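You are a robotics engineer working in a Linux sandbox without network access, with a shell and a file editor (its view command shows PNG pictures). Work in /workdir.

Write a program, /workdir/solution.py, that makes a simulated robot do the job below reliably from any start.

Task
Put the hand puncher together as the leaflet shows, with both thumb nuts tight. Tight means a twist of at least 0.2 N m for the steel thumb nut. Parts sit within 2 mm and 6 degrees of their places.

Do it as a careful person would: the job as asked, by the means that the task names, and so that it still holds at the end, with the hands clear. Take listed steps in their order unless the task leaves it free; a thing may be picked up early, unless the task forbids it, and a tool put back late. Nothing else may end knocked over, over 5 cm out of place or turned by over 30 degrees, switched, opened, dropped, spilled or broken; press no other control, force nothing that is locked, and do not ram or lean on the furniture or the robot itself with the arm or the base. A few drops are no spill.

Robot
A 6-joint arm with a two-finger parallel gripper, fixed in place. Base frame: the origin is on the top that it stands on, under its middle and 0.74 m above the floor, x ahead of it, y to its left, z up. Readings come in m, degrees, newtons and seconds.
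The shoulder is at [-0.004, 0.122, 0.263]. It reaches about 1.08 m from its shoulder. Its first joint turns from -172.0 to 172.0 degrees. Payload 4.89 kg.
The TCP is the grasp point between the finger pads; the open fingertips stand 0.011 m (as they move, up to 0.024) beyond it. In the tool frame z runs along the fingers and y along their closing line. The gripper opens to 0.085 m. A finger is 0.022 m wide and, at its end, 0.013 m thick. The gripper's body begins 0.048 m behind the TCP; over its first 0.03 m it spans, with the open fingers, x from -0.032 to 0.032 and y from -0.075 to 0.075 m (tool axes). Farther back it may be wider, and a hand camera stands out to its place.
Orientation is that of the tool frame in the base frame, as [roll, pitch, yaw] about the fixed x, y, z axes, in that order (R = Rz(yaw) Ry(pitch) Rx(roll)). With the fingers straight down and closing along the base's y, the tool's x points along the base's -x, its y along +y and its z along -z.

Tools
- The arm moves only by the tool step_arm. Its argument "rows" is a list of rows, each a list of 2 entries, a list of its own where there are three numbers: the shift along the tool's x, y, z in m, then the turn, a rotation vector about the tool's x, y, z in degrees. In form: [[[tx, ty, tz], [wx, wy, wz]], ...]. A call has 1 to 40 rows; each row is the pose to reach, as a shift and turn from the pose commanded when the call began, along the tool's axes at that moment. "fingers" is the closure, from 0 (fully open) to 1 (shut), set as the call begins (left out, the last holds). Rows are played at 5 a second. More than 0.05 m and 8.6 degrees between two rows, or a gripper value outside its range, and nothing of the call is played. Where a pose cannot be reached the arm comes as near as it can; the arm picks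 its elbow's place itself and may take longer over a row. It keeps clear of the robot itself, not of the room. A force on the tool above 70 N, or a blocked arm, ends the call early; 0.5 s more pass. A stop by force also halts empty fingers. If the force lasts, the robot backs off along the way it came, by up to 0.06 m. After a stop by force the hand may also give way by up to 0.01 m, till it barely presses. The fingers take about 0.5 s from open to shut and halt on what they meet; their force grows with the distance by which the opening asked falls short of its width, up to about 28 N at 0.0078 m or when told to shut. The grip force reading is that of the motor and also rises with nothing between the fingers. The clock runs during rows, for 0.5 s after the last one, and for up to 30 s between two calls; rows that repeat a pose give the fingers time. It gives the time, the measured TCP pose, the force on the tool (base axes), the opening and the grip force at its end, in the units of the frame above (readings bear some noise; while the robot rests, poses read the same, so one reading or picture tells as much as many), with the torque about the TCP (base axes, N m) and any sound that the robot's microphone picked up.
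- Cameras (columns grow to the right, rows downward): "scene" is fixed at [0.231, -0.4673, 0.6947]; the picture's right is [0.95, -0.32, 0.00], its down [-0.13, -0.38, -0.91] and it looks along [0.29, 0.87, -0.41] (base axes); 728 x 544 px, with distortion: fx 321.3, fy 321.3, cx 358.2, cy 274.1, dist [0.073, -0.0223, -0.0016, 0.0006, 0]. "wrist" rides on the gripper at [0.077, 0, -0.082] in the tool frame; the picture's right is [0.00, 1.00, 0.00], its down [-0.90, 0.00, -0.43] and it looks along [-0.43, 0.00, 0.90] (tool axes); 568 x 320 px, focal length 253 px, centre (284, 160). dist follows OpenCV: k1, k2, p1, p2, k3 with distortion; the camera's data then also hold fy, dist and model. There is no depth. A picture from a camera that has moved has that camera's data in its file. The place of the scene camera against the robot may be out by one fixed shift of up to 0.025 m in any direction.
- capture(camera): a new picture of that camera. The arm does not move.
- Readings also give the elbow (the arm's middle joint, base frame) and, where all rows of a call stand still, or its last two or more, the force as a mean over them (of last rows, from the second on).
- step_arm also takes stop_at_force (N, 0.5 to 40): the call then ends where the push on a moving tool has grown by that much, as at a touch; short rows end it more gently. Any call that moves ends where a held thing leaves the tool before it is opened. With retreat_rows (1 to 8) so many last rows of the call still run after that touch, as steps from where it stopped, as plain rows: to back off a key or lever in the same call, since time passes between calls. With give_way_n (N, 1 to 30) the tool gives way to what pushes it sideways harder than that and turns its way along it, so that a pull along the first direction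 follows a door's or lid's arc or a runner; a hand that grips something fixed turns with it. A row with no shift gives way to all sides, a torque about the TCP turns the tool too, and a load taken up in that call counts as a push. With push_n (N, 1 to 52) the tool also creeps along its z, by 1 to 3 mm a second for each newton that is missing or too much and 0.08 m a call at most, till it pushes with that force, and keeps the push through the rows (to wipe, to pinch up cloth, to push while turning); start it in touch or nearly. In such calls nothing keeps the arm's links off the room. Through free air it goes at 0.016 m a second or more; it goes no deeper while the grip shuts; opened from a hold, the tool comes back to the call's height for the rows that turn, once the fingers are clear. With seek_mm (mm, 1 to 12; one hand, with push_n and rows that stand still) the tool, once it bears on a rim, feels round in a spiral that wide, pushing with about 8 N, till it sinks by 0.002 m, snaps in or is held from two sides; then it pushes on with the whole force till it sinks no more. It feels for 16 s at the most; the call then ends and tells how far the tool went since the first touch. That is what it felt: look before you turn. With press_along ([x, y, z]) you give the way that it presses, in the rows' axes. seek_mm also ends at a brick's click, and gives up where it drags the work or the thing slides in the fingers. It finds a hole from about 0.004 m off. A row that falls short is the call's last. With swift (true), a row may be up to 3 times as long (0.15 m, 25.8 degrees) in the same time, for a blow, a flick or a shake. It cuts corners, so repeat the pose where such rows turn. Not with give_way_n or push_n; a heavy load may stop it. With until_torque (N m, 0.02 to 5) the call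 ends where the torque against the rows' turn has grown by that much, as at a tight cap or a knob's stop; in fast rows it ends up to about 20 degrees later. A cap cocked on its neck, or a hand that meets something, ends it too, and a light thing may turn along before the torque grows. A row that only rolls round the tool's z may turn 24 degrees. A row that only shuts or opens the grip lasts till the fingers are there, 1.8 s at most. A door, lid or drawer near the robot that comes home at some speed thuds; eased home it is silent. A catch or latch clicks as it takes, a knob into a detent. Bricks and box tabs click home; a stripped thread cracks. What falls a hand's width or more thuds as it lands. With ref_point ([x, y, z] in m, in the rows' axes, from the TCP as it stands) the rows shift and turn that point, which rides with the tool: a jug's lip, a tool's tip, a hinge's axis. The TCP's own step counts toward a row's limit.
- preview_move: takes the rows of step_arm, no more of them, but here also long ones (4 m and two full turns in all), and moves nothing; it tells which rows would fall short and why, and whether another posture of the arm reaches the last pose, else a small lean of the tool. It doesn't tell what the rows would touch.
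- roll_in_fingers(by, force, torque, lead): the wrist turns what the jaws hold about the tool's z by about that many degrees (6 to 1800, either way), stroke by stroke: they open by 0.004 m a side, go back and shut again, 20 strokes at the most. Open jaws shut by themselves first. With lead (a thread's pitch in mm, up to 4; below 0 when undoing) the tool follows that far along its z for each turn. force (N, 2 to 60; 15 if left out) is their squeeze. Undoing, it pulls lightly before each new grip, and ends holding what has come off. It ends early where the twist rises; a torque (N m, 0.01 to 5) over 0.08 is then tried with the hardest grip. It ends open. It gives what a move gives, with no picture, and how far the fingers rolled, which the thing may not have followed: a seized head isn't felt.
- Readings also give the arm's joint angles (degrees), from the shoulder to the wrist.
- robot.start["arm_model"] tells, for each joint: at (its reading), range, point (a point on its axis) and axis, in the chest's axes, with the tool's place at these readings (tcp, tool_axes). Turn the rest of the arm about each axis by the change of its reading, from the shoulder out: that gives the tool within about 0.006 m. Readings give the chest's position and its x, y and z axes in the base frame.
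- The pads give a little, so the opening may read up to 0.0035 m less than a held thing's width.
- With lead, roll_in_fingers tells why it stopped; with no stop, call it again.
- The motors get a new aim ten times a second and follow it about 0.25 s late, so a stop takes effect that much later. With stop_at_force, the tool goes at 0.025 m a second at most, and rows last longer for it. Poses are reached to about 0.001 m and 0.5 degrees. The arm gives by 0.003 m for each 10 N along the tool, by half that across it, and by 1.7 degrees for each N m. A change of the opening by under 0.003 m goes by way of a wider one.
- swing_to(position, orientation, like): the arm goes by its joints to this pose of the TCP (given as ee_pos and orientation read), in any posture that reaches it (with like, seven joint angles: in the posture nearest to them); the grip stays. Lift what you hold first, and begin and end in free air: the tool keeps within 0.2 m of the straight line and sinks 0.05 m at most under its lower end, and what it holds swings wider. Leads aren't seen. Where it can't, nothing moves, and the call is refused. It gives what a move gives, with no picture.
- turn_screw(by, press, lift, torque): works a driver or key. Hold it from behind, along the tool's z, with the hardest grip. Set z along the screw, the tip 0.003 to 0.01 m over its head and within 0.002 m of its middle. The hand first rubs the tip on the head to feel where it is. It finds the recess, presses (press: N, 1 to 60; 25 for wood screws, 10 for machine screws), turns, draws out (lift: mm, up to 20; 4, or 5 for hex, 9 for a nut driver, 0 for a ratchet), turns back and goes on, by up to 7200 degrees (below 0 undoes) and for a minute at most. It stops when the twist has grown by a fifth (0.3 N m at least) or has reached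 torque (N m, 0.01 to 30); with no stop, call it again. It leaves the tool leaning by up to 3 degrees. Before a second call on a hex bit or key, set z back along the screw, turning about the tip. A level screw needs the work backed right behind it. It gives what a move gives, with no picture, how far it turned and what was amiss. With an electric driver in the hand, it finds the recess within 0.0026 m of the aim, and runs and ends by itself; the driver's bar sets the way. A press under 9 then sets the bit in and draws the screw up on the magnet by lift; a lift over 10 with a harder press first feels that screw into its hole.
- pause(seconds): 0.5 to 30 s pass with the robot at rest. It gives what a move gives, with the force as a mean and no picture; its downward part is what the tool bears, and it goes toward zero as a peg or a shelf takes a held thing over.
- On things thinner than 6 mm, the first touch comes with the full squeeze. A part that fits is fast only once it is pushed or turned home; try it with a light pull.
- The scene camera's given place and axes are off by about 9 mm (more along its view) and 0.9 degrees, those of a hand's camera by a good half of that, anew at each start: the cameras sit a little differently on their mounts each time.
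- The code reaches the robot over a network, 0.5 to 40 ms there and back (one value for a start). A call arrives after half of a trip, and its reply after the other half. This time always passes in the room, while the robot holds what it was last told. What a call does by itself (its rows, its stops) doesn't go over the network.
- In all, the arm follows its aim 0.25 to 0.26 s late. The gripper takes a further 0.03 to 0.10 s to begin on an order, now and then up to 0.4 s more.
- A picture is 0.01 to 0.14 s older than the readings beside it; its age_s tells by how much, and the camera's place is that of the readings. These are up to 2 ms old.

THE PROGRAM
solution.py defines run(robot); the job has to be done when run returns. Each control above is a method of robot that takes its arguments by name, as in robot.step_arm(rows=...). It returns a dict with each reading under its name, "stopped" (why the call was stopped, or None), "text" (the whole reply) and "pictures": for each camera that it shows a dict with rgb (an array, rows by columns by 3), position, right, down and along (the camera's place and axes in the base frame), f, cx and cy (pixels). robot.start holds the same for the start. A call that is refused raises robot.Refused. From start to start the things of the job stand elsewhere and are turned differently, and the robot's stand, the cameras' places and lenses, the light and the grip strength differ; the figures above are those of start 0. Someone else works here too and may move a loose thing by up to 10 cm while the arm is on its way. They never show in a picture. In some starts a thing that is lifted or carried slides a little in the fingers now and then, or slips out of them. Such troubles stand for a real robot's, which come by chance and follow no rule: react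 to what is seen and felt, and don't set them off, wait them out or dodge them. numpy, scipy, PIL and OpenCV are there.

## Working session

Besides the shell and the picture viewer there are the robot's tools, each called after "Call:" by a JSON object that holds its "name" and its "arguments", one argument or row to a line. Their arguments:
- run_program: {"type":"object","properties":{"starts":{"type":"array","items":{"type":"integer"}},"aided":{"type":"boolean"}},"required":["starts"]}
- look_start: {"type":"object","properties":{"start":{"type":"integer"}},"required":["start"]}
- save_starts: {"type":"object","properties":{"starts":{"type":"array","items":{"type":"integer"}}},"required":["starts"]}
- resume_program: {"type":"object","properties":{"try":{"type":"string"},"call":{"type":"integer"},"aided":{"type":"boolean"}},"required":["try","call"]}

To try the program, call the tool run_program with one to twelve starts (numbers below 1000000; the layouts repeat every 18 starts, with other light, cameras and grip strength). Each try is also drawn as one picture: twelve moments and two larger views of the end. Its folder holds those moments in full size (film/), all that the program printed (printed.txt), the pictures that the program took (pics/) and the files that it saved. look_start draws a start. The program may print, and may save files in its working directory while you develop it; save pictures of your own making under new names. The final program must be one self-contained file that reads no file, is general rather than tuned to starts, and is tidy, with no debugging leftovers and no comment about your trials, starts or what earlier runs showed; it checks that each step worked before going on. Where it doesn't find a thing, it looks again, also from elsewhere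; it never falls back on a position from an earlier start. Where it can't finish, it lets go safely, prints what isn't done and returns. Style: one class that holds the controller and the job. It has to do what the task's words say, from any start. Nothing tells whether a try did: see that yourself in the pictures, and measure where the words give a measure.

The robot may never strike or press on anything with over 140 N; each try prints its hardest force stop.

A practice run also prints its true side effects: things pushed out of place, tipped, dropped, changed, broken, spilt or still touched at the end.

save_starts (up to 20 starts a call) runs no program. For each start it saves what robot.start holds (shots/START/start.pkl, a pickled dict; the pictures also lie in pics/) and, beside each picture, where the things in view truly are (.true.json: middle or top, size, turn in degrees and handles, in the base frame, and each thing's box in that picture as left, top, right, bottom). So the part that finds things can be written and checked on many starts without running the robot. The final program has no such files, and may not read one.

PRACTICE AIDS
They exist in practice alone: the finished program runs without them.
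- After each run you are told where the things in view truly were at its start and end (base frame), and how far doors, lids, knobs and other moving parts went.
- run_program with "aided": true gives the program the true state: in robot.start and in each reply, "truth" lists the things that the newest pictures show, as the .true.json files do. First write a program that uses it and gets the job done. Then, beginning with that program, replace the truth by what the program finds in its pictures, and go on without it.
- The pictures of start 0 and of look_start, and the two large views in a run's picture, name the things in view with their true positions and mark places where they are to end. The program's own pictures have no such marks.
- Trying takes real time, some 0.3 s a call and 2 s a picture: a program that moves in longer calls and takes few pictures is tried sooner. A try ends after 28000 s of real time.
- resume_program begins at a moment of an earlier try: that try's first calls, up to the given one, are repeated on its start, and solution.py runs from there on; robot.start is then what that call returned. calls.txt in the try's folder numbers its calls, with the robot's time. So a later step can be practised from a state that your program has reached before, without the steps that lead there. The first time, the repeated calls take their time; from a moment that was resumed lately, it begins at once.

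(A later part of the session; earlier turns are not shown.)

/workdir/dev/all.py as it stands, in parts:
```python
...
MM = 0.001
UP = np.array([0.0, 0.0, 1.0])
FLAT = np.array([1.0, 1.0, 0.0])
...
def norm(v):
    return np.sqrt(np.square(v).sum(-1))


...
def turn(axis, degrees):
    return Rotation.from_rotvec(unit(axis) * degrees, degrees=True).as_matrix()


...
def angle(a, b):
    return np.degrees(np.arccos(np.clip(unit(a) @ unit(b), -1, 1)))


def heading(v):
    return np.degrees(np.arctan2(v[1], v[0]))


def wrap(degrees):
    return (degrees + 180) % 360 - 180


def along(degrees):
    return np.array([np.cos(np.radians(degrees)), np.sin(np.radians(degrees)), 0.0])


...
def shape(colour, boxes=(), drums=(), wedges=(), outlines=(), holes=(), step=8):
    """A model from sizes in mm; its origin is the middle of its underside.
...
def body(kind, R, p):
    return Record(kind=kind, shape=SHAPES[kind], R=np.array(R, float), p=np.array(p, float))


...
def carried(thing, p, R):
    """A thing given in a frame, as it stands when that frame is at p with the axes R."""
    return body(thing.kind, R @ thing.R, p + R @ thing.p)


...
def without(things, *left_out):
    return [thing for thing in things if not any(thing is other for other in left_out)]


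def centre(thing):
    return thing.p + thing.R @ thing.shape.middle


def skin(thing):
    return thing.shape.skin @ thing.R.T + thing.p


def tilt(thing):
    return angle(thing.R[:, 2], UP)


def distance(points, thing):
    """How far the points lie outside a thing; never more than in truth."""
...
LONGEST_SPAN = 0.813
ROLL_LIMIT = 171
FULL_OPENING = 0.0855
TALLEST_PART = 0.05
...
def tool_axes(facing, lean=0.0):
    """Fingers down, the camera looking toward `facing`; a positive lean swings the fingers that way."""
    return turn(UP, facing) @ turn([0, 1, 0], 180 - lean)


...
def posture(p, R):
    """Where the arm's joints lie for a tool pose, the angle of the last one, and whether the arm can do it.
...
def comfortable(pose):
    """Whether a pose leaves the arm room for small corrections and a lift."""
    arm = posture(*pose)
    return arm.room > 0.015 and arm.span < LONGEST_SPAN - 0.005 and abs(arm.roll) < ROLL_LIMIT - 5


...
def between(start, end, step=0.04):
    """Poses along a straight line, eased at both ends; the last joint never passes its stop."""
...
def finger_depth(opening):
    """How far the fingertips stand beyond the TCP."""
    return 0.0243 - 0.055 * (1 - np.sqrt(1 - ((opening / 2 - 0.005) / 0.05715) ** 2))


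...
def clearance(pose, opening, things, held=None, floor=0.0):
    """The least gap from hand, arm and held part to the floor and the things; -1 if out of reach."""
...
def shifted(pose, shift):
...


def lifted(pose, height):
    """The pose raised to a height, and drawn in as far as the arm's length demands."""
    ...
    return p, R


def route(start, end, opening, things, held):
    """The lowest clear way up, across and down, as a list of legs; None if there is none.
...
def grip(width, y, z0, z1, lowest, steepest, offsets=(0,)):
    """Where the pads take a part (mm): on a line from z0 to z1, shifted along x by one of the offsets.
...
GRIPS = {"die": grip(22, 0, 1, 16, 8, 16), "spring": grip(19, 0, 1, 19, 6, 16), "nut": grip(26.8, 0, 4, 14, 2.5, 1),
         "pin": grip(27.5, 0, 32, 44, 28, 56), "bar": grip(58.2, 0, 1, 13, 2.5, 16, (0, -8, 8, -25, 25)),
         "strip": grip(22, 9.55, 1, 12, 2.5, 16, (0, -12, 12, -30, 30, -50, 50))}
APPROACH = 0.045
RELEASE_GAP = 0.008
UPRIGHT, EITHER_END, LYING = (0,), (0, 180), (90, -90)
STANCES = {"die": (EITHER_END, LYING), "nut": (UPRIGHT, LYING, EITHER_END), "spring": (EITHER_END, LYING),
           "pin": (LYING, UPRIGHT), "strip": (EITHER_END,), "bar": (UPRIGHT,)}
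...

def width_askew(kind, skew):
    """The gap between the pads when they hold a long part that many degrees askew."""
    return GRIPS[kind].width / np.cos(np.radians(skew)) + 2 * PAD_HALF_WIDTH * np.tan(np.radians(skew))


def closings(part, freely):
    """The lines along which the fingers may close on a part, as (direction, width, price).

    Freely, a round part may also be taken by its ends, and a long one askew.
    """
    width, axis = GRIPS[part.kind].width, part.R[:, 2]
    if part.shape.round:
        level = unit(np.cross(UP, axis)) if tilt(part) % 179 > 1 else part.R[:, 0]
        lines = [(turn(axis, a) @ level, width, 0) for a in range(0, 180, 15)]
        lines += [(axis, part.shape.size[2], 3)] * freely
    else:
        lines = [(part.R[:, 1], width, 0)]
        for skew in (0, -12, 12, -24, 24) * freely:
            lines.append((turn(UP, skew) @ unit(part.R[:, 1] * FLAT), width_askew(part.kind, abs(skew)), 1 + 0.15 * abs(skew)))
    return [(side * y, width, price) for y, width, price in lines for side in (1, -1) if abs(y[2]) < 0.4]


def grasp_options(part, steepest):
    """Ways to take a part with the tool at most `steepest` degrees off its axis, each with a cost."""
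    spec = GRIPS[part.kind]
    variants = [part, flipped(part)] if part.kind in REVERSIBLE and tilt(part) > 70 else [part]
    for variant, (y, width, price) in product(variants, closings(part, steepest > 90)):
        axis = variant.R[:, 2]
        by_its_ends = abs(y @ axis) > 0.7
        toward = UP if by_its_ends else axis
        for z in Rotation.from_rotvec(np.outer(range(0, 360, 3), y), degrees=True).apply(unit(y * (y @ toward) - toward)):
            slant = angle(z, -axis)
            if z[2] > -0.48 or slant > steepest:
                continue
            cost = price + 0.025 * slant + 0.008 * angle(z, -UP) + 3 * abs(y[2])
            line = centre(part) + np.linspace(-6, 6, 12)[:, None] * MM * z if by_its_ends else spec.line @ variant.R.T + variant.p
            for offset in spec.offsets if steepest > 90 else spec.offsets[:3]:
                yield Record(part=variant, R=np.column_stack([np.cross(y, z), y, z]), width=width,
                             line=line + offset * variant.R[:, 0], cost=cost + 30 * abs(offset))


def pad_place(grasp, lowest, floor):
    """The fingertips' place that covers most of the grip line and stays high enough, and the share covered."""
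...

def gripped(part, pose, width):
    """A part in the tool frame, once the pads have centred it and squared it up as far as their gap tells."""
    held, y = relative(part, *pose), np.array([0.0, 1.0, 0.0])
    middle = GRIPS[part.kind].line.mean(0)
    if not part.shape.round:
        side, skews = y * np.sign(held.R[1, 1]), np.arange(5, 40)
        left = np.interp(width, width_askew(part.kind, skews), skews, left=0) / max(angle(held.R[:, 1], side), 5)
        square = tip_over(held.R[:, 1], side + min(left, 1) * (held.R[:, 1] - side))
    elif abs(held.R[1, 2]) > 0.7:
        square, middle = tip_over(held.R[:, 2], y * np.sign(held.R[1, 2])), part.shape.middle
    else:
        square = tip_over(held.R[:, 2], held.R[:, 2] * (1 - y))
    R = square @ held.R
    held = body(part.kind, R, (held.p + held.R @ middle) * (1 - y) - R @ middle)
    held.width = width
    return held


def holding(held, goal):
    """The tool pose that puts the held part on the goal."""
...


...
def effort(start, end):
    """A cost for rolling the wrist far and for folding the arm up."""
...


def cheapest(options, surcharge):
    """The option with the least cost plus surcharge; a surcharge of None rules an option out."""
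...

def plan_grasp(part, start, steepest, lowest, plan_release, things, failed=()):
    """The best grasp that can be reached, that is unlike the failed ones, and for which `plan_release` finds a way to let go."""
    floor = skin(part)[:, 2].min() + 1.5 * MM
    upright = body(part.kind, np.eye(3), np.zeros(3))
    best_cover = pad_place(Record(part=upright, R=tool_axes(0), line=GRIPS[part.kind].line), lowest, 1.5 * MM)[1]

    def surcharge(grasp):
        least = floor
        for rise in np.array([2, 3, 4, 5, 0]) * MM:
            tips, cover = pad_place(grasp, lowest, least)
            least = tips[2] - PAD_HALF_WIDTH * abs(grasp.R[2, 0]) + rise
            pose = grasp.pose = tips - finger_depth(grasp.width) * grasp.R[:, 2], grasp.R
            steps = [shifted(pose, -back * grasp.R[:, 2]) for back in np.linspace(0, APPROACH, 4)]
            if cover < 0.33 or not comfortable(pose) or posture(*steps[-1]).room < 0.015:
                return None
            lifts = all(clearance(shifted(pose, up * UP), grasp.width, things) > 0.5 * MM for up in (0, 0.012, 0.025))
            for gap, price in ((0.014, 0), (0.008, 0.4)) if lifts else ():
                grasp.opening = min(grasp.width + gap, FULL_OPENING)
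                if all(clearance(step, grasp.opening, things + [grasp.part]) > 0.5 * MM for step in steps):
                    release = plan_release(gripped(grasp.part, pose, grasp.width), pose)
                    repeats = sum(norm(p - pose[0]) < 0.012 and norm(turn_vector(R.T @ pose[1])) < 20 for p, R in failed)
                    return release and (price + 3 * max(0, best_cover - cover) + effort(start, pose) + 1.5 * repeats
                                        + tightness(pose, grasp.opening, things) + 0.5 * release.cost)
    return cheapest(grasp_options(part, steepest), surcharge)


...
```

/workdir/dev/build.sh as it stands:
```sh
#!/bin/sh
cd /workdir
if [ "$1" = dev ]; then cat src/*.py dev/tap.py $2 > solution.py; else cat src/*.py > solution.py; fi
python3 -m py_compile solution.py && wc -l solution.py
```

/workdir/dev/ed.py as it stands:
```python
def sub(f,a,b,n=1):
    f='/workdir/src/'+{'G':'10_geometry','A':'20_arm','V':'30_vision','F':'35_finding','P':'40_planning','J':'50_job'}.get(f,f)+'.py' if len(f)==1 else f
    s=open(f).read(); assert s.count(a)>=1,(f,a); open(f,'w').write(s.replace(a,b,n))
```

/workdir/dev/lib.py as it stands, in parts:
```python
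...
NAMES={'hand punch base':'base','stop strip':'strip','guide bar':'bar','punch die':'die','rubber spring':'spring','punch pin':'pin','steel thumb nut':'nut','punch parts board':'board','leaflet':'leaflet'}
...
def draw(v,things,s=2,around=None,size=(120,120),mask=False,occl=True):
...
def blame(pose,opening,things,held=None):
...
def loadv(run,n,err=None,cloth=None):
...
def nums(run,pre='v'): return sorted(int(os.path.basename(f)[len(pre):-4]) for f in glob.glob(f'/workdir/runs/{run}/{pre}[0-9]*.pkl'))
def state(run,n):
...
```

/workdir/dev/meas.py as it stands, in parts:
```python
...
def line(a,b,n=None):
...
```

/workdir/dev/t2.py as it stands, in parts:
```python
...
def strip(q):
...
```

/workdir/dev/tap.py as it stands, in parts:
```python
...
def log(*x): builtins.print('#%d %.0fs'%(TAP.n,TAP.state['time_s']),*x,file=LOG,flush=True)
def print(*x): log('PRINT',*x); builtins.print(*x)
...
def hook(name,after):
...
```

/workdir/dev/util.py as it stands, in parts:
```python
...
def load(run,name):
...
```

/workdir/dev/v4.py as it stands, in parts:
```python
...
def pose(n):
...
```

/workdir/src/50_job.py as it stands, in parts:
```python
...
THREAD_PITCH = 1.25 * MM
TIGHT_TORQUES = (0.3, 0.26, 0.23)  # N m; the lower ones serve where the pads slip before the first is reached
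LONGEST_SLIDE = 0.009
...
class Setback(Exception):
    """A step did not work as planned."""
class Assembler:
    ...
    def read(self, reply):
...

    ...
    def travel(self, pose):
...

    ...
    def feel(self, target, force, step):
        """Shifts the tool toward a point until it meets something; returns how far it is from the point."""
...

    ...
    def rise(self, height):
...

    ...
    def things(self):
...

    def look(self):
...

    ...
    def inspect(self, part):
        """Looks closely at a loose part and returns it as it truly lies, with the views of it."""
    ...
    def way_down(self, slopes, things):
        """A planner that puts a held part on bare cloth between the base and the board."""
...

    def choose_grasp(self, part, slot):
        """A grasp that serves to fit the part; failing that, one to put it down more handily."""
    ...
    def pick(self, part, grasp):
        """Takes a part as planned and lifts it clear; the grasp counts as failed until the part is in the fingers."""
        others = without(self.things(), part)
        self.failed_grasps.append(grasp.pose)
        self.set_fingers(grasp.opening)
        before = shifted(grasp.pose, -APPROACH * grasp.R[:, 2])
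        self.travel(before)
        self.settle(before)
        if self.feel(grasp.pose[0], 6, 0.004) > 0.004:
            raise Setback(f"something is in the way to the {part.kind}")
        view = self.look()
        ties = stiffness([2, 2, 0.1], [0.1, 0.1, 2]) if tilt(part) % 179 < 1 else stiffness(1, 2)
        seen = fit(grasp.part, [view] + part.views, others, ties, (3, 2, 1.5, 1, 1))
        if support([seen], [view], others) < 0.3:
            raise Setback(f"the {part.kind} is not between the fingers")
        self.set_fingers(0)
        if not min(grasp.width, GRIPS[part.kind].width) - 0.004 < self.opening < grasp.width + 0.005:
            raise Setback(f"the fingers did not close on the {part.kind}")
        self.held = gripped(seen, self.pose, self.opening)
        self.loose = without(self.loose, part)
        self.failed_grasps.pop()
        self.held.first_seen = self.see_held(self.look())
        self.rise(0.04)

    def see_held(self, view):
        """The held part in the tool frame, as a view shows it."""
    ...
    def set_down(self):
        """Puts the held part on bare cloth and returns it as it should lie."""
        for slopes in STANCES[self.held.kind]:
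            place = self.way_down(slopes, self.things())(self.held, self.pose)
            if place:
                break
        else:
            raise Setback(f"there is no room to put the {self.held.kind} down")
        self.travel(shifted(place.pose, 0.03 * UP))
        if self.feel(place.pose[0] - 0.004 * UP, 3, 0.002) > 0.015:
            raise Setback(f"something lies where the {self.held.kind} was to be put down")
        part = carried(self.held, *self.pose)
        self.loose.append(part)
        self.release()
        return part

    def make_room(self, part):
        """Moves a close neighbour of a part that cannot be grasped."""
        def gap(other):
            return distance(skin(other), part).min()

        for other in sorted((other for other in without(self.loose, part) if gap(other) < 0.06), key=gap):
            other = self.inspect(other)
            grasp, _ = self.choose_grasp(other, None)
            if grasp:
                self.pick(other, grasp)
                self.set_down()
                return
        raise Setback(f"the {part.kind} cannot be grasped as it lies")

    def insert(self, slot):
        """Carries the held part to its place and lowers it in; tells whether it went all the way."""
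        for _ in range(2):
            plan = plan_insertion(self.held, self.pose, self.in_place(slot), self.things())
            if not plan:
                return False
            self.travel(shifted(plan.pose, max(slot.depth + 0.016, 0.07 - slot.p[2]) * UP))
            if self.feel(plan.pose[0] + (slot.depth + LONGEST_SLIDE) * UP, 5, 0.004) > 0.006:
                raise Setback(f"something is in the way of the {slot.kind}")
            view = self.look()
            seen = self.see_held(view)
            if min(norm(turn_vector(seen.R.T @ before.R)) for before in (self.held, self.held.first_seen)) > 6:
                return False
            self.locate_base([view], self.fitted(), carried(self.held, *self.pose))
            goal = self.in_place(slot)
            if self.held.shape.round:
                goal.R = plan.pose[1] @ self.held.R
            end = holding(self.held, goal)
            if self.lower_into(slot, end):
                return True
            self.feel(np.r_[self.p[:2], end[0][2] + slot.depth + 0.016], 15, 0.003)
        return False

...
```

```bash
cd /workdir/dev; cat > t43.py <<'E'
from lib import *
run='024_start88'
a=state(run,121)
print([(p.kind,p.p.round(3)) for p in a.loose])
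for n in nums(run):
    if 28<n<160:
        v=loadv(run,n)
        print(n,[(NAMES[t['name']],np.round(t['centre'],3).tolist(),t['tilt']) for t in v.truth if NAMES[t['name']] in('nut','bar')])
ims=[draw(loadv(run,n,a.mount_error),[],1) for n in nums(run) if 126<n<150][:6]
tile(ims,3)
E
grep -n "def grid" -A8 util.py; python3 t43.py | awk 'NR<4 || /^1[0-9][0-9] /' | cut -c1-260
```

```text
6:def grid(ims,n,path='/workdir/dev/a.png'):
7-    h=max(i.shape[0] for i in ims); w=max(i.shape[1] for i in ims)
8-    ims=[np.pad(i,((0,h-i.shape[0]),(0,w-i.shape[1]),(0,0))) for i in ims]
9-    while len(ims)%n: ims.append(np.zeros_like(ims[0]))
10-    cv2.imwrite(path,np.vstack([np.hstack(ims[i:i+n]) for i in range(0,len(ims),n)]))
11-def crop(im,x,y,w,h,s):
12-    return cv2.resize(cv2.getRectSubPix(im,(w,h),(float(x),float(y))),None,fx=s,fy=s,interpolation=cv2.INTER_CUBIC)
[('spring', array([ 0.723, -0.242,  0.   ])), ('spring', array([ 0.728, -0.551,  0.   ])), ('pin', array([ 0.615, -0.466, -0.   ])), ('nut', array([ 0.852, -0.316,  0.014])), ('pin', array([ 0.742, -0.447,  0.011])), ('nut', array([ 0.68 , -0.408,  0.   ])), (
29 [('bar', [0.88, -0.625, 0.016], 0), ('nut', [0.853, -0.32, 0.017], 0), ('nut', [0.68, -0.407, 0.008], 0)]
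31 [('bar', [0.88, -0.625, 0.016], 0), ('nut', [0.853, -0.32, 0.017], 0), ('nut', [0.68, -0.407, 0.008], 0)]
103 [('bar', [0.88, -0.625, 0.016], 0), ('nut', [0.853, -0.32, 0.017], 0), ('nut', [0.628, -0.373, 0.008], 0)]
112 [('bar', [0.88, -0.625, 0.016], 0), ('nut', [0.853, -0.32, 0.017], 0), ('nut', [0.628, -0.373, 0.008], 0)]
114 [('bar', [0.88, -0.625, 0.016], 0), ('nut', [0.853, -0.32, 0.017], 0), ('nut', [0.628, -0.373, 0.008], 0)]
116 [('bar', [0.88, -0.625, 0.016], 0), ('nut', [0.853, -0.32, 0.017], 0), ('nut', [0.628, -0.373, 0.008], 0)]
119 [('bar', [0.88, -0.625, 0.016], 0), ('nut', [0.853, -0.32, 0.017], 0), ('nut', [0.628, -0.373, 0.008], 0)]
121 [('bar', [0.88, -0.625, 0.016], 0), ('nut', [0.853, -0.32, 0.017], 0), ('nut', [0.628, -0.373, 0.008], 0)]
128 [('bar', [0.88, -0.625, 0.016], 0), ('nut', [0.853, -0.32, 0.017], 0), ('nut', [0.628, -0.373, 0.008], 0)]
130 [('bar', [0.88, -0.625, 0.016], 0), ('nut', [0.853, -0.32, 0.017], 0), ('nut', [0.628, -0.373, 0.008], 0)]
141 [('bar', [0.703, -0.326, 0.015], 5), ('nut', [0.853, -0.32, 0.017], 0), ('nut', [0.629, -0.373, 0.008], 5)]
143 [('bar', [0.703, -0.326, 0.015], 5), ('nut', [0.853, -0.32, 0.017], 0), ('nut', [0.629, -0.373, 0.008], 5)]
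145 [('bar', [0.703, -0.326, 0.015], 5), ('nut', [0.853, -0.32, 0.017], 0), ('nut', [0.629, -0.373, 0.008], 5)]
147 [('bar', [0.703, -0.326, 0.015], 5), ('nut', [0.853, -0.32, 0.017], 0), ('nut', [0.629, -0.373, 0.008], 5)]
149 [('bar', [0.703, -0.326, 0.015], 5), ('nut', [0.853, -0.32, 0.017], 0), ('nut', [0.629, -0.373, 0.008], 5)]
151 [('bar', [0.703, -0.326, 0.015], 5), ('nut', [0.853, -0.32, 0.017], 0), ('nut', [0.629, -0.373, 0.008], 5)]
153 [('bar', [0.703, -0.326, 0.015], 5), ('nut', [0.853, -0.32, 0.017], 0), ('nut', [0.629, -0.373, 0.008], 5)]
155 [('bar', [0.703, -0.326, 0.015], 5), ('nut', [0.853, -0.32, 0.017], 0), ('nut', [0.629, -0.373, 0.008], 5)]
157 [('bar', [0.703, -0.326, 0.015], 5), ('nut', [0.853, -0.32, 0.017], 0), ('nut', [0.629, -0.373, 0.008], 5)]
159 [('bar', [0.703, -0.326, 0.015], 5), ('nut', [0.853, -0.32, 0.017], 0), ('nut', [0.629, -0.373, 0.008], 5)]
```

```bash
cd /workdir; python3 - <<'E'
import glob,re
tot=0;picks=0
for f in sorted(glob.glob('runs/0[12]*_start*/log.txt')):
    r=int(f.split('/')[-2][:3])
    if r not in (13,19,20,21,24): continue
    L=open(f).read().split('\n'); t0=None; out=[]; n=0; kind=''
    for i,l in enumerate(L):
        m=re.match(r'#(\d+) (\d+)s +(\w+)',l)
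        if not m: continue
        t=int(m[2])
        if m[3]=='choose_grasp': t0=None
        if m[3]=='see_held' and t0 is None: t0=t; n+=1
        if 'no longer' in l and t0: out.append('%s@%ds(pick %d)'%(l.split('the ')[1].split()[0],t-t0,n))
        if 'not between' in l or 'not where' in l: out.append('['+l.split('Setback: the ')[1][:22]+']')
    picks+=n
    if out: print(f.split('/')[-2],n,*out[:6])
print(picks)
E
```

```text
013_start54 16 nut@4s(pick 7) [nut is not where it wa]
013_start55 12 pin@3s(pick 11)
013_start56 12 [spring is not between ]
019_start65 16 strip@2s(pick 4) pin@3s(pick 14)
019_start66 2 [die is not between the]
019_start68 16 nut@2s(pick 9)
020_start69 12 strip@3s(pick 3)
020_start70 13 [pin is not between the]
020_start74 14 strip@3s(pick 3) bar@3s(pick 6)
020_start75 13 die@3s(pick 3) nut@3s(pick 8) nut@4s(pick 12)
021_start75 14 strip@3s(pick 4) spring@4s(pick 10)
021_start79 13 strip@3s(pick 5)
021_start81 16 die@2s(pick 1) die@3s(pick 3) [die is not where it wa]
024_start84 14 [die is not between the] die@4s(pick 5)
024_start86 17 pin@4s(pick 14) pin@4s(pick 15)
024_start87 14 bar@5s(pick 5) [pin is not between the]
024_start88 11 [nut is not where it wa]
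024_start91 12 die@2s(pick 1) [spring is not where it]
024_start92 4 [strip is not between t]
024_start93 13 die@5s(pick 1) [die is not between the] die@5s(pick 3)
024_start94 9 die@2s(pick 2) nut@5s(pick 7) nut@6s(pick 9) [nut is not where it wa] [nut is not where it wa] [nut is not where it wa]
457
```

```bash
cd /workdir/dev; cat > t44.py <<'E'
from lib import *
import re
for f in sorted(glob.glob('/workdir/runs/0[12]*_start*/log.txt')):
    run=f.split('/')[-2]
    if int(run[:3]) not in (13,19,20,21,24): continue
    L=open(f).read().split('\n')
    for i,l in enumerate(L):
        if 'no longer' not in l: continue
        n=int(l.split()[0][1:]); kind=l.split('the ')[1].split()[0]
        if kind in('strip','bar'): continue
        N=nums(run); v=loadv(run,[k for k in N if k<n][-1])
        T=[t for t in v.truth if NAMES[t['name']]==kind]; t0=min(T,key=lambda t:norm(np.array(t['centre'])-v.tool_p))
        others=[np.array(t['centre']) for k in N if k<n for t in (loadv(run,k).truth if k>n-40 or k<32 else []) if NAMES[t['name']]==kind]
        others=[o for o in others if norm(o-t0['centre'])>.003]
        new=None
        for k in [k for k in N if k>n][:16]:
            for t in loadv(run,k).truth:
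                if NAMES[t['name']]==kind and all(norm(np.array(t['centre'])-o)>.004 for o in others) and t['centre'][2]<.04: new=new or t
        row=re.search(r'row (\d+)',L[i-1]); inroute='route' in L[i-2] or 'route' in L[i-3]
        print(run,kind,'tilt',t0['tilt'],'lean %.0f'%angle(v.tool_R[:,2],-UP),'carry' if inroute else 'lift',row and row[1],new and ('%.0f mm'%(1000*norm((np.array(new['centre'])-t0['centre'])*FLAT)),new['tilt']))
E
python3 t44.py
```

```text
013_start54 nut tilt 2 lean 0 lift 17 ('67 mm', 0)
013_start55 pin tilt 93 lean 27 lift 12 ('105 mm', 93)
019_start65 pin tilt 0 lean 0 carry 15 ('110 mm', 93)
019_start68 nut tilt 1 lean 0 carry 11 ('61 mm', 16)
020_start75 die tilt 0 lean 0 carry 14 ('59 mm', 180)
020_start75 nut tilt 2 lean 0 carry 11 ('37 mm', 180)
020_start75 nut tilt 2 lean 0 carry 13 ('90 mm', 90)
021_start75 spring tilt 2 lean 0 carry 10 ('21 mm', 90)
021_start81 die tilt 90 lean 39 lift 7 ('14 mm', 180)
021_start81 die tilt 0 lean 0 lift 7 ('10 mm', 0)
024_start84 die tilt 0 lean 0 carry 10 ('65 mm', 0)
024_start86 pin tilt 0 lean 0 carry 8 ('76 mm', 71)
024_start86 pin tilt 71 lean 18 carry 9 ('6 mm', 93)
024_start91 die tilt 0 lean 0 lift None ('3 mm', 0)
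024_start93 die tilt 0 lean 0 carry 14 ('63 mm', 0)
024_start93 die tilt 1 lean 42 carry 13 ('35 mm', 0)
024_start94 die tilt 0 lean 0 lift None ('63 mm', 180)
024_start94 nut tilt 2 lean 0 carry 11 ('54 mm', 180)
024_start94 nut tilt 90 lean 36 carry 22 ('2024 mm', 90)
```

```bash
cd /workdir/dev; cat > t45.py <<'E'
from lib import *
run='024_start94'; a=state(run,301); a.failed_grasps=[]
v=loadv(run,309,a.mount_error,a.cloth); a.pose=v.tool_p,v.tool_R; a.p,a.R=a.pose
part=a.loose[-1]; a.loose=a.loose[:-1]; a.held=gripped(part,a.pose,.0262)
a.pose=lifted(a.pose,a.p[2]+.04); a.p,a.R=a.pose
for sl in STANCES['nut']:
    pl=a.way_down(sl,a.things())(a.held,a.pose)
    if pl: break
print(sl,pl.pose[0],pl.cost)
legs=route(a.pose,shifted(pl.pose,.03*UP),.026,a.things(),a.held);P=[];s=a.pose
for e,st in legs:
    if norm(e[0]-s[0])>1e-4: P+=between(s,e,st); s=e
for i,p in enumerate(P):
    h=carried(a.held,*p)
    if i%3==0: print(i,centre(h),h.R[:,2],skin(h)[:,2].min().round(3))
print(a.table.rim.min(0),a.table.rim.max(0))
E
python3 t45.py
```

```text
(0,) [0.623 0.039 0.024] 0.10561214133236779
0 [0.61  0.025 0.053] [-0.01   0.999 -0.051] 0.04
3 [0.61  0.025 0.055] [-0.01   0.999 -0.051] 0.042
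6 [0.611 0.024 0.055] [-0.179  0.982 -0.054] 0.042
9 [0.613 0.024 0.055] [-0.41   0.912  0.009] 0.042
12 [0.615 0.023 0.055] [-0.586  0.796  0.148] 0.041
15 [0.616 0.024 0.054] [-0.679  0.65   0.341] 0.041
18 [0.617 0.024 0.054] [-0.67   0.488  0.559] 0.041
21 [0.617 0.024 0.053] [-0.559  0.325  0.763] 0.042
24 [0.616 0.025 0.053] [-0.359  0.172  0.917] 0.044
27 [0.615 0.025 0.053] [-0.096  0.039  0.995] 0.045
30 [0.615 0.025 0.051] [-0.  0.  1.] 0.043
33 [0.615 0.025 0.037] [-0.  0.  1.] 0.03
[ 0.06 -0.59  0.  ] [1.28  0.185 0.   ]
```

```bash
cd /workdir/dev; cat > t46.py <<'E'
from lib import *
import time
rng=np.random.default_rng(1)
def trial(tag):
    out=[]
    for run in ('024_start91','024_start92','024_start86','024_start87','024_start89','021_start79'):
        a=state(run,35); a.failed_grasps=[]; a.pose=(np.array([.8,0,.2]),tool_axes(0)); 
        s=[p for p in a.loose if p.kind=='strip'][0]; a.loose=[p for p in a.loose if p is not s and p.kind!='die']; row=''
        out_dir=heading(s.p)
        for d,w in ((.06,0),(.09,0),(.09,45),(.09,-45),(.1,0)):
            t=body('strip',turn(UP,heading(s.R[:,0])),s.p*FLAT+d*along(out_dir+w)); a.loose.append(t)
            g,_=a.choose_grasp(t,None); a.loose.pop(); row+=' %.3f:%s'%(norm(t.p),'ok' if g else '--')
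        print(tag,run,'r %.2f rel %.0f'%(norm(s.p),wrap(heading(s.R[:,0])-out_dir)),row,flush=True)
trial('now')
GRIPS['strip'].offsets=np.array((0, -12, 12, -30, 30, -50, 50,-60,60))*MM
trial('60')
E
python3 t46.py
```

```text
now 024_start91 r 1.00 rel -43  1.059:ok 1.089:ok 1.065:ok 1.065:ok 1.099:ok
now 024_start92 r 1.07 rel 168  1.133:ok 1.163:-- 1.139:-- 1.139:ok 1.173:--
now 024_start86 r 1.08 rel 155  1.138:ok 1.168:-- 1.143:ok 1.143:ok 1.178:--
now 024_start87 r 1.10 rel -157  1.160:ok 1.190:-- 1.165:-- 1.165:-- 1.200:--
now 024_start89 r 1.09 rel 33  1.146:ok 1.176:-- 1.152:ok 1.152:ok 1.186:--
now 021_start79 r 1.00 rel -170  1.056:ok 1.086:ok 1.061:ok 1.061:-- 1.096:ok
60 024_start91 r 1.00 rel -43  1.059:ok 1.089:ok 1.065:ok 1.065:ok 1.099:ok
60 024_start92 r 1.07 rel 168  1.133:ok 1.163:-- 1.139:-- 1.139:ok 1.173:--
60 024_start86 r 1.08 rel 155  1.138:ok 1.168:-- 1.143:ok 1.143:ok 1.178:--
60 024_start87 r 1.10 rel -157  1.160:ok 1.190:-- 1.165:ok 1.165:ok 1.200:--
60 024_start89 r 1.09 rel 33  1.146:ok 1.176:-- 1.152:ok 1.152:ok 1.186:--
60 021_start79 r 1.00 rel -170  1.056:ok 1.086:ok 1.061:ok 1.061:-- 1.096:ok
```

```bash
cd /workdir/dev; cat > t47.py <<'E'
import glob,pickle,numpy as np,re,collections
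D=collections.defaultdict(list)
for f in glob.glob('/workdir/runs/02[014]_start*/log.txt'):
    d=f[:-8]; L=open(f).read().split('\n')
    for l,m in zip(L,L[1:]):
        if 'see_held' in l and 'locate_base' in m:
            n=int(l.split()[0][1:]); k=l.split('model: ')[1].split()[0].strip('!')
            D[k].append(pickle.load(open(f'{d}/v{n:03d}.pkl','rb'))['state']['ft_force'][2])
for k,v in D.items(): print(k,len(v),np.mean(v).round(2),np.std(v).round(2))
E
python3 t47.py; grep -h "choose_grasp direct False" -A3 ../runs/02[014]_start*/log.txt | grep "see_held.*\(strip\|bar\)" | cut -c1-140 | head -30
```

```text
die 56 -0.42 0.4
strip 27 -0.82 0.45
bar 27 -3.95 0.46
nut 53 -0.4 0.45
spring 50 -0.06 0.54
pin 50 -0.27 0.49
#95 205s see_held [-0.12 -0.07  0.82] [ 0.07  0.54 -0.04] model: strip t4/3 d[-1.6 -0.3 0.0] y-0.5 open 21.9 cpu0
#153 324s see_held [ 0.16 -0.03  0.37] [-0.02  0.11  0.26] model: strip t3/3 d[-1.2 -0.6 0.2] y0.2 open 22.1 cpu0
#125 276s see_held [ 0.15 -0.03  2.8 ] [-0.03 -1.01 -0.23] model: bar t0/0 d[-0.8 -2.6 0.9] y-5.9 open 59.4 cpu0
#94 196s see_held [-0.73 -0.14  0.31] [ 0.17  0.28 -0.18] model: strip t4/4 d[-0.3 -0.3 0.9] y-0.4 open 22.0 cpu0
#96 205s see_held [ 0.04 -0.31 -0.59] [-0.02 -0.    0.12] model: strip t6/5 d[0.1 0.2 -0.2] y-0.1 open 21.7 cpu0
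#100 211s see_held [-0.1   0.09  0.24] [ 0.24 -0.22  0.06] model: strip t5/5 d[-0.1 0.5 0.3] y0.4 open 21.9 cpu0
#165 337s see_held [-0.79  0.28  0.12] [ 0.21 -0.43  0.14] model: strip t4/5 d[0.0 0.6 0.7] y-0.0 open 22.1 cpu0
#214 450s see_held [-0.11  0.    0.2 ] [-0.01  0.05 -0.13] model: bar t0/0 d[0.2 0.2 -0.0] y-0.0 open 58.0 cpu0
#283 579s see_held [0.24 0.04 0.22] [-0.01  0.17 -0.09] model: bar t0/0 d[0.5 0.2 0.0] y0.3 open 58.0 cpu0
#146 319s see_held [-0.37 -0.04 -1.61] [ 0.02  0.87 -0.19] model: bar t1/0 d[-2.6 1.6 0.6] y-3.8 open 62.2 cpu0
#92 204s see_held [ 0.03 -0.01 -0.51] [ 0.02  0.23 -0.01] model: strip t3/3 d[-0.2 -0.3 0.2] y-0.4 open 22.1 cpu0
#114 226s see_held [-0.04  0.12 -0.77] [ 0.02 -0.85  0.19] model: strip t0/0 d[-0.7 0.3 -0.7] y0.4 open 22.0 cpu0
#144 303s see_held [ 0.12  0.15 -0.63] [-0.05 -0.34  0.21] model: bar t0/0 d[0.0 -0.1 0.1] y0.1 open 57.7 cpu0
#114 247s see_held [-1.02  0.11 -0.03] [-0.03  1.73  0.18] model: strip t4/4 d[-0.3 0.3 0.7] y-0.0 open 21.9 cpu0
#96 200s see_held [-0.96  0.12  0.19] [-0.2  -0.37  0.21] model: strip t3/3 d[0.3 0.1 0.4] y-0.0 open 22.0 cpu0
#130 270s see_held [ 0.05 -0.08 -2.22] [-0.03  1.28 -0.41] model: bar t1/0 d[-0.6 0.5 0.6] y-2.9 open 60.8 cpu0
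#98 201s see_held [-0.82 -0.04 -0.12] [-0.12 -0.61 -0.07] model: strip t4/4 d[-0.7 0.1 0.1] y-0.5 open 21.8 cpu0
#164 332s see_held [-0.64  0.25 -0.07] [-0.1  -0.04  0.13] model: bar t0/0 d[-0.3 0.2 0.1] y0.1 open 58.0 cpu0
```

```bash
cd /workdir; cat > /tmp/e.py <<'E'
from ed import sub
sub('J','(0.3, 0.26, 0.23)','(0.3, 0.26, 0.23, 0.21)')
# grips with their own spec
sub('P','''APPROACH = 0.045''','''EAR_GRIP = grip(41.2, 0, 1, 12, 2.5, 16, (-84, 84))  # on the broad ends of the strip
APPROACH = 0.045''')
sub('P','''def width_askew(kind, skew):''','''def width_askew(spec, skew):''')
sub('P','''    return GRIPS[kind].width / np.cos''','''    return spec.width / np.cos''')
sub('P','''def closings(part, freely):''','''def closings(part, spec, freely):''')
sub('P','''    width, axis = GRIPS[part.kind].width, part.R[:, 2]''','''    width, axis = spec.width, part.R[:, 2]''')
sub('P','''width_askew(part.kind, abs(skew))''','''width_askew(spec, abs(skew))''')
sub('P','''def grasp_options(part, steepest):
    """Ways to take a part with the tool at most `steepest` degrees off its axis, each with a cost."""
    spec = GRIPS[part.kind]
''','''def grasp_options(part, spec, steepest):
    """Ways to take a part with the tool at most `steepest` degrees off its axis, each with a cost."""
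''')
sub('P','closings(part, steepest > 90)','closings(part, spec, steepest > 90)')
sub('P','Record(part=variant, R=np','Record(part=variant, spec=spec, R=np')
sub('P','def gripped(part, pose, width):','def gripped(part, spec, pose, width):')
sub('P','middle = GRIPS[part.kind].line.mean(0)','middle = spec.line.mean(0)')
sub('P','width_askew(part.kind, skews)','width_askew(spec, skews)')
sub('P','gripped(grasp.part, pose, grasp.width)','gripped(grasp.part, grasp.spec, pose, grasp.width)')
sub('P','''    return cheapest(grasp_options(part, steepest), surcharge)''','''    specs = [GRIPS[part.kind]] + [EAR_GRIP] * (part.kind == "strip" and steepest > 90)
    return cheapest([option for spec in specs for option in grasp_options(part, spec, steepest)], surcharge)''')
sub('J','min(grasp.width, GRIPS[part.kind].width)','min(grasp.width, grasp.spec.width)')
sub('J','gripped(seen, self.pose, self.opening)','gripped(seen, grasp.spec, self.pose, self.opening)')
# rake
sub('P','''def plan_grasp(''','''def plan_rake(held, start, part, things):
    """A tool pose that sets an ear of the held strip behind a far part, and the stroke that draws the part within reach."""
    options = []
    for slew, end, height, radius in product(range(-40, 41, 10), (1, -1), (2, 6, 11), (FAR - 0.025, FAR - 0.005)):
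        way = heading(part.p) + slew
        R = turn(UP, way + 90 - 90 * end)
        pose = holding(held, body("strip", R, centre(part) * FLAT - R @ (np.array([53 * end, -16, -height]) * MM)))
        stroke = ((radius - norm(centre(part))) / np.cos(np.radians(slew)) - 0.009) * along(way)
        options.append(Record(pose=pose, stroke=stroke, cost=0.01 * abs(slew) + 0.05 * height + 20 * (radius - FAR + 0.025)))

    def surcharge(option):
        shifts = np.linspace(0 * UP, option.stroke, 4)
        if (comfortable(option.pose) and all(distance(centre(part) + shifts, thing).min() > 0.018 for thing in things)
                and all(clearance(shifted(option.pose, shift), held.width, things, held) > 1.5 * MM for shift in shifts)):
            return effort(start, option.pose)
    return cheapest(options, surcharge)


def plan_grasp(''')
sub('A','''ROLL_LIMIT = 171''','''FAR = 1.11  # parts that lie farther out are hard to grasp
ROLL_LIMIT = 171''')
sub('J','''    def insert(self, slot):''','''    def rake_in(self, part, strip):
        """Draws a part nearer that lies beyond the arm's reach, with the strip as a hook."""
        strip = self.inspect(strip)
        others = without(self.things(), strip, part)
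        grasp = plan_grasp(strip, self.pose, 180, 2.5 * MM, lambda held, start: plan_rake(held, start, part, others),
                           others + [part], self.failed_grasps)
        if not grasp:
            raise Setback(f"the {part.kind} is out of reach")
        self.pick(strip, grasp)
        plan = plan_rake(self.held, self.pose, part, others)
        if plan:
            self.travel(shifted(plan.pose, 0.04 * UP))
            if self.feel(plan.pose[0], 3, 0.002) < 0.01:
                self.feel(self.p + plan.stroke, 8, 0.003)
                part.p = part.p + (self.p - plan.pose[0]) * FLAT
        self.set_down()

    def insert(self, slot):''')
sub('J','''        """Moves a close neighbour of a part that cannot be grasped."""
        def gap(other):
            return distance(skin(other), part).min()

''','''        """Helps a part that cannot be grasped: rakes it in if it is too far, else moves a close neighbour."""
        def gap(other):
            return distance(skin(other), part).min()

        strips = [other for other in self.loose if other.kind == "strip"]
        if strips and part.shape.round and norm(centre(part)) > FAR:
            return self.rake_in(part, strips[0])
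''')
sub('J','''                self.set_down()
                return
        raise Setback(f"the {part.kind} cannot be grasped as it lies")''','''                return self.set_down()
        raise Setback(f"the {part.kind} cannot be grasped as it lies")''')
sub('J','''                return self.set_down()
        raise Setback(f"the {part.kind} cannot be grasped as it lies")''','''                self.set_down()
                return
        raise Setback(f"the {part.kind} cannot be grasped as it lies")''')
sub('J','''            return self.rake_in(part, strips[0])
''','''            self.rake_in(part, strips[0])
            return
''')
# blocked set-down
sub('J','''            raise Setback(f"something lies where the {self.held.kind} was to be put down")''','''            self.table.cells = self.table.cells[norm(self.table.cells - place.spot) > 0.04 + self.held.shape.size[0] / 2]
            raise Setback(f"something lies where the {self.held.kind} was to be put down")''')
E
cd dev; PYTHONPATH=. python3 /tmp/e.py; sed -i 's/^trial(.now.)//; s/^GRIPS.*//' t46.py; python3 t46.py
cat > t48.py <<'E'
from lib import *
import time
for run in ('024_start84','024_start85','024_start90','024_start93','021_start80','021_start81','019_start66','020_start75'):
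    a=state(run,35); a.failed_grasps=[]; a.pose=(np.array([.8,0,.2]),tool_axes(0))
    s=[p for p in a.loose if p.kind=='strip'][0]; die=max([p for p in a.loose if p.kind=='die'],key=lambda p:norm(p.p)); row=''; t0=time.time()
    for d,w in ((.04,0),(.09,0),(.09,45),(.09,-45),(.1,70),(.1,-70)):
        t=body('die',np.eye(3),die.p*FLAT+d*along(heading(die.p)+w)); others=without(a.things(),s,die)
        g=plan_grasp(s,a.pose,180,2.5*MM,lambda h,st:plan_rake(h,st,t,others),others+[t])
        row+=' %.3f:%s'%(norm(t.p),'%.0f/%.0f'%(angle(g.R[:,2],-UP),1000*((g.line.mean(0)-s.p)@s.R[:,0])) if g else '--')
    print(run,'r %.2f'%norm(die.p),row,'%.0fs'%(time.time()-t0),flush=True)
E
timeout 500 python3 t48.py
```

```text
60 024_start91 r 1.00 rel -43  1.059:ok 1.089:ok 1.065:ok 1.065:ok 1.099:ok
60 024_start92 r 1.07 rel 168  1.133:ok 1.163:-- 1.139:-- 1.139:ok 1.173:ok
60 024_start86 r 1.08 rel 155  1.138:ok 1.168:ok 1.143:ok 1.143:ok 1.178:ok
60 024_start87 r 1.10 rel -157  1.160:ok 1.190:ok 1.165:ok 1.165:ok 1.200:--
60 024_start89 r 1.09 rel 33  1.146:ok 1.176:ok 1.152:ok 1.152:ok 1.186:ok
60 021_start79 r 1.00 rel -170  1.056:ok 1.086:ok 1.061:ok 1.061:-- 1.096:ok
024_start84 r 1.08  1.124:30/30 1.174:30/84 1.149:33/12 1.149:33/30 1.122:30/-0 1.122:33/-0 22s
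024_start85 r 1.11  1.149:27/30 1.199:36/84 1.174:30/50 1.174:33/30 1.147:33/-0 1.147:30/12 31s
024_start90 r 1.10  1.138:30/0 1.188:30/50 1.163:30/30 1.163:30/30 1.136:30/0 1.136:33/0 19s
024_start93 r 1.11  1.152:30/12 1.202:24/84 1.177:33/30 1.177:33/30 1.150:30/12 1.150:33/12 25s
021_start80 r 1.06  1.102:24/0 1.152:33/12 1.127:27/0 1.127:30/0 1.100:18/0 1.100:21/0 12s
021_start81 r 1.09  1.126:30/-0 1.176:30/50 1.151:33/12 1.151:30/30 1.124:27/-0 1.124:-- 45s
019_start66 r 1.08  1.125:33/30 1.175:30/84 1.150:30/30 1.150:33/30 1.123:30/-0 1.123:33/-0 28s
020_start75 r 1.11  1.153:33/12 1.203:24/84 1.178:33/30 1.178:33/30 1.151:30/12 1.151:33/12 28s
```

```bash
cd /workdir/dev; cat > t49.py <<'E'
from lib import *
import collections
for n in (150,268):
    a=state('024_start92',n); a.pose=(np.array([.8,-.5,.2]),tool_axes(-30))
    s=[p for p in a.loose if p.kind=='strip'][0]; print(s.p,heading(s.R[:,0]),tilt(s),[(p.kind,p.p.round(2).tolist()) for p in a.loose if norm(p.p-s.p)<.3])
    g,_=a.choose_grasp(s,None); print(g and (g.cost,angle(g.R[:,2],-UP),g.width))
others=without(a.things(),s); C=collections.Counter()
for g in grasp_options(s,EAR_GRIP,180):
    if g.width>.042 or norm(g.line[0])>norm(s.p): continue
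    tips,cover=pad_place(g,2.5*MM,1.5*MM); pose=tips-finger_depth(g.width)*g.R[:,2],g.R
    if comfortable(pose):
        h=gripped(g.part,g.spec,pose,g.width); r=a.way_down(EITHER_END,others)(h,pose)
        print('lean %.0f cover %.2f span %.3f roll %.0f'%(angle(g.R[:,2],-UP),cover,posture(*pose).span,posture(*pose).roll),blame(pose,g.width+.008,others+[s]),bool(r))
E
python3 t49.py | head -50
```

```text
[ 0.964 -0.648  0.   ] 135.19260254908662 0.00990948621065076 [('bar', [0.76, -0.56, 0.01]), ('spring', [0.83, -0.49, 0.01]), ('pin', [0.92, -0.5, 0.01]), ('strip', [0.96, -0.65, 0.0])]
(np.float64(7.537529591105811), np.float64(39.00940351674205), np.float64(0.046796676865179694))
[ 0.963 -0.649  0.   ] 135.18067148871742 0.004739711383891573 [('spring', [0.83, -0.49, 0.01]), ('strip', [0.96, -0.65, 0.0])]
(np.float64(4.2123708491251115), np.float64(33.004739571394445), 0.0412)
lean 60 cover 0.66 span 0.776 roll 2 table -27.7 board -51.5 spring -8.9 spring -10.1 pin -18.1 strip 3.9 False
lean 57 cover 0.65 span 0.775 roll 2 table -20.8 board -37.2 spring -5.9 spring -12.0 pin -10.7 strip 3.9 False
lean 54 cover 0.64 span 0.775 roll 2 table -13.8 board -23.1 spring -1.4 spring -5.3 pin 1.5 strip 3.9 False
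lean 51 cover 0.66 span 0.778 roll 2 table -6.6 board -9.0 spring -7.0 strip 3.9 False
lean 48 cover 0.69 span 0.779 roll 2 table -0.1 board -9.1 spring -9.9 strip 3.9 False
lean 45 cover 0.68 span 0.782 roll 2 table 3.5 board -2.1 spring -9.2 strip 3.9 True
lean 42 cover 0.69 span 0.788 roll 2 table 3.9 spring -8.9 strip 3.9 True
lean 39 cover 0.70 span 0.793 roll 2 table 3.6 spring -7.6 strip 3.9 True
lean 36 cover 0.71 span 0.799 roll 2 table 3.5 spring -0.9 strip 3.9 True
lean 33 cover 0.70 span 0.806 roll 2 table 3.7 strip 3.9 True
lean 60 cover 0.66 span 0.776 roll 2 table -27.7 board -51.5 spring -8.9 spring -10.1 pin -18.1 strip 3.9 False
lean 57 cover 0.65 span 0.775 roll 2 table -20.8 board -37.2 spring -5.9 spring -12.0 pin -10.7 strip 3.9 False
lean 54 cover 0.64 span 0.775 roll 2 table -13.8 board -23.1 spring -1.4 spring -5.3 pin 1.5 strip 3.9 False
lean 51 cover 0.66 span 0.778 roll 2 table -6.6 board -9.0 spring -7.0 strip 3.9 False
lean 48 cover 0.69 span 0.779 roll 2 table -0.1 board -9.1 spring -9.9 strip 3.9 False
lean 45 cover 0.68 span 0.782 roll 2 table 3.5 board -2.1 spring -9.2 strip 3.9 True
lean 42 cover 0.69 span 0.788 roll 2 table 3.9 spring -8.9 strip 3.9 True
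lean 39 cover 0.70 span 0.793 roll 2 table 3.6 spring -7.6 strip 3.9 True
lean 36 cover 0.71 span 0.799 roll 2 table 3.5 spring -0.9 strip 3.9 True
lean 33 cover 0.70 span 0.806 roll 2 table 3.7 strip 3.9 True
```

```bash
cd /workdir; cat > /tmp/e.py <<'E'
from ed import sub
sub('A','''    floor, margin, step = (0.014, 0.016, 0.02) if held else (TALLEST_PART, 0.012, 0.04)
''','''    floor, margin, step = TALLEST_PART, 0.012, 0.04
    if held:
        floor, margin, step = min(0.014, skin(carried(held, *end))[:, 2].min() - 0.018), 0.016, 0.02
''')
sub('J','''        self.held.first_seen = self.see_held(self.look())
        self.rise(0.04)
''','''        self.held.first_seen = self.see_held(self.look())
''')
sub('J','''"""Takes a part as planned and lifts it clear; the grasp''','''"""Takes a part as planned; the grasp''')
sub('J','''        self.travel(shifted(place.pose, 0.03 * UP))
''','''        on_the_spot = norm((place.pose[0] - self.p) * FLAT) < 0.06
        self.travel(shifted(place.pose, (0.011 if on_the_spot else 0.032) * UP))
''')
E
cd dev; PYTHONPATH=. python3 /tmp/e.py; cd ..; dev/build.sh dev
```

```text
1779 solution.py
```

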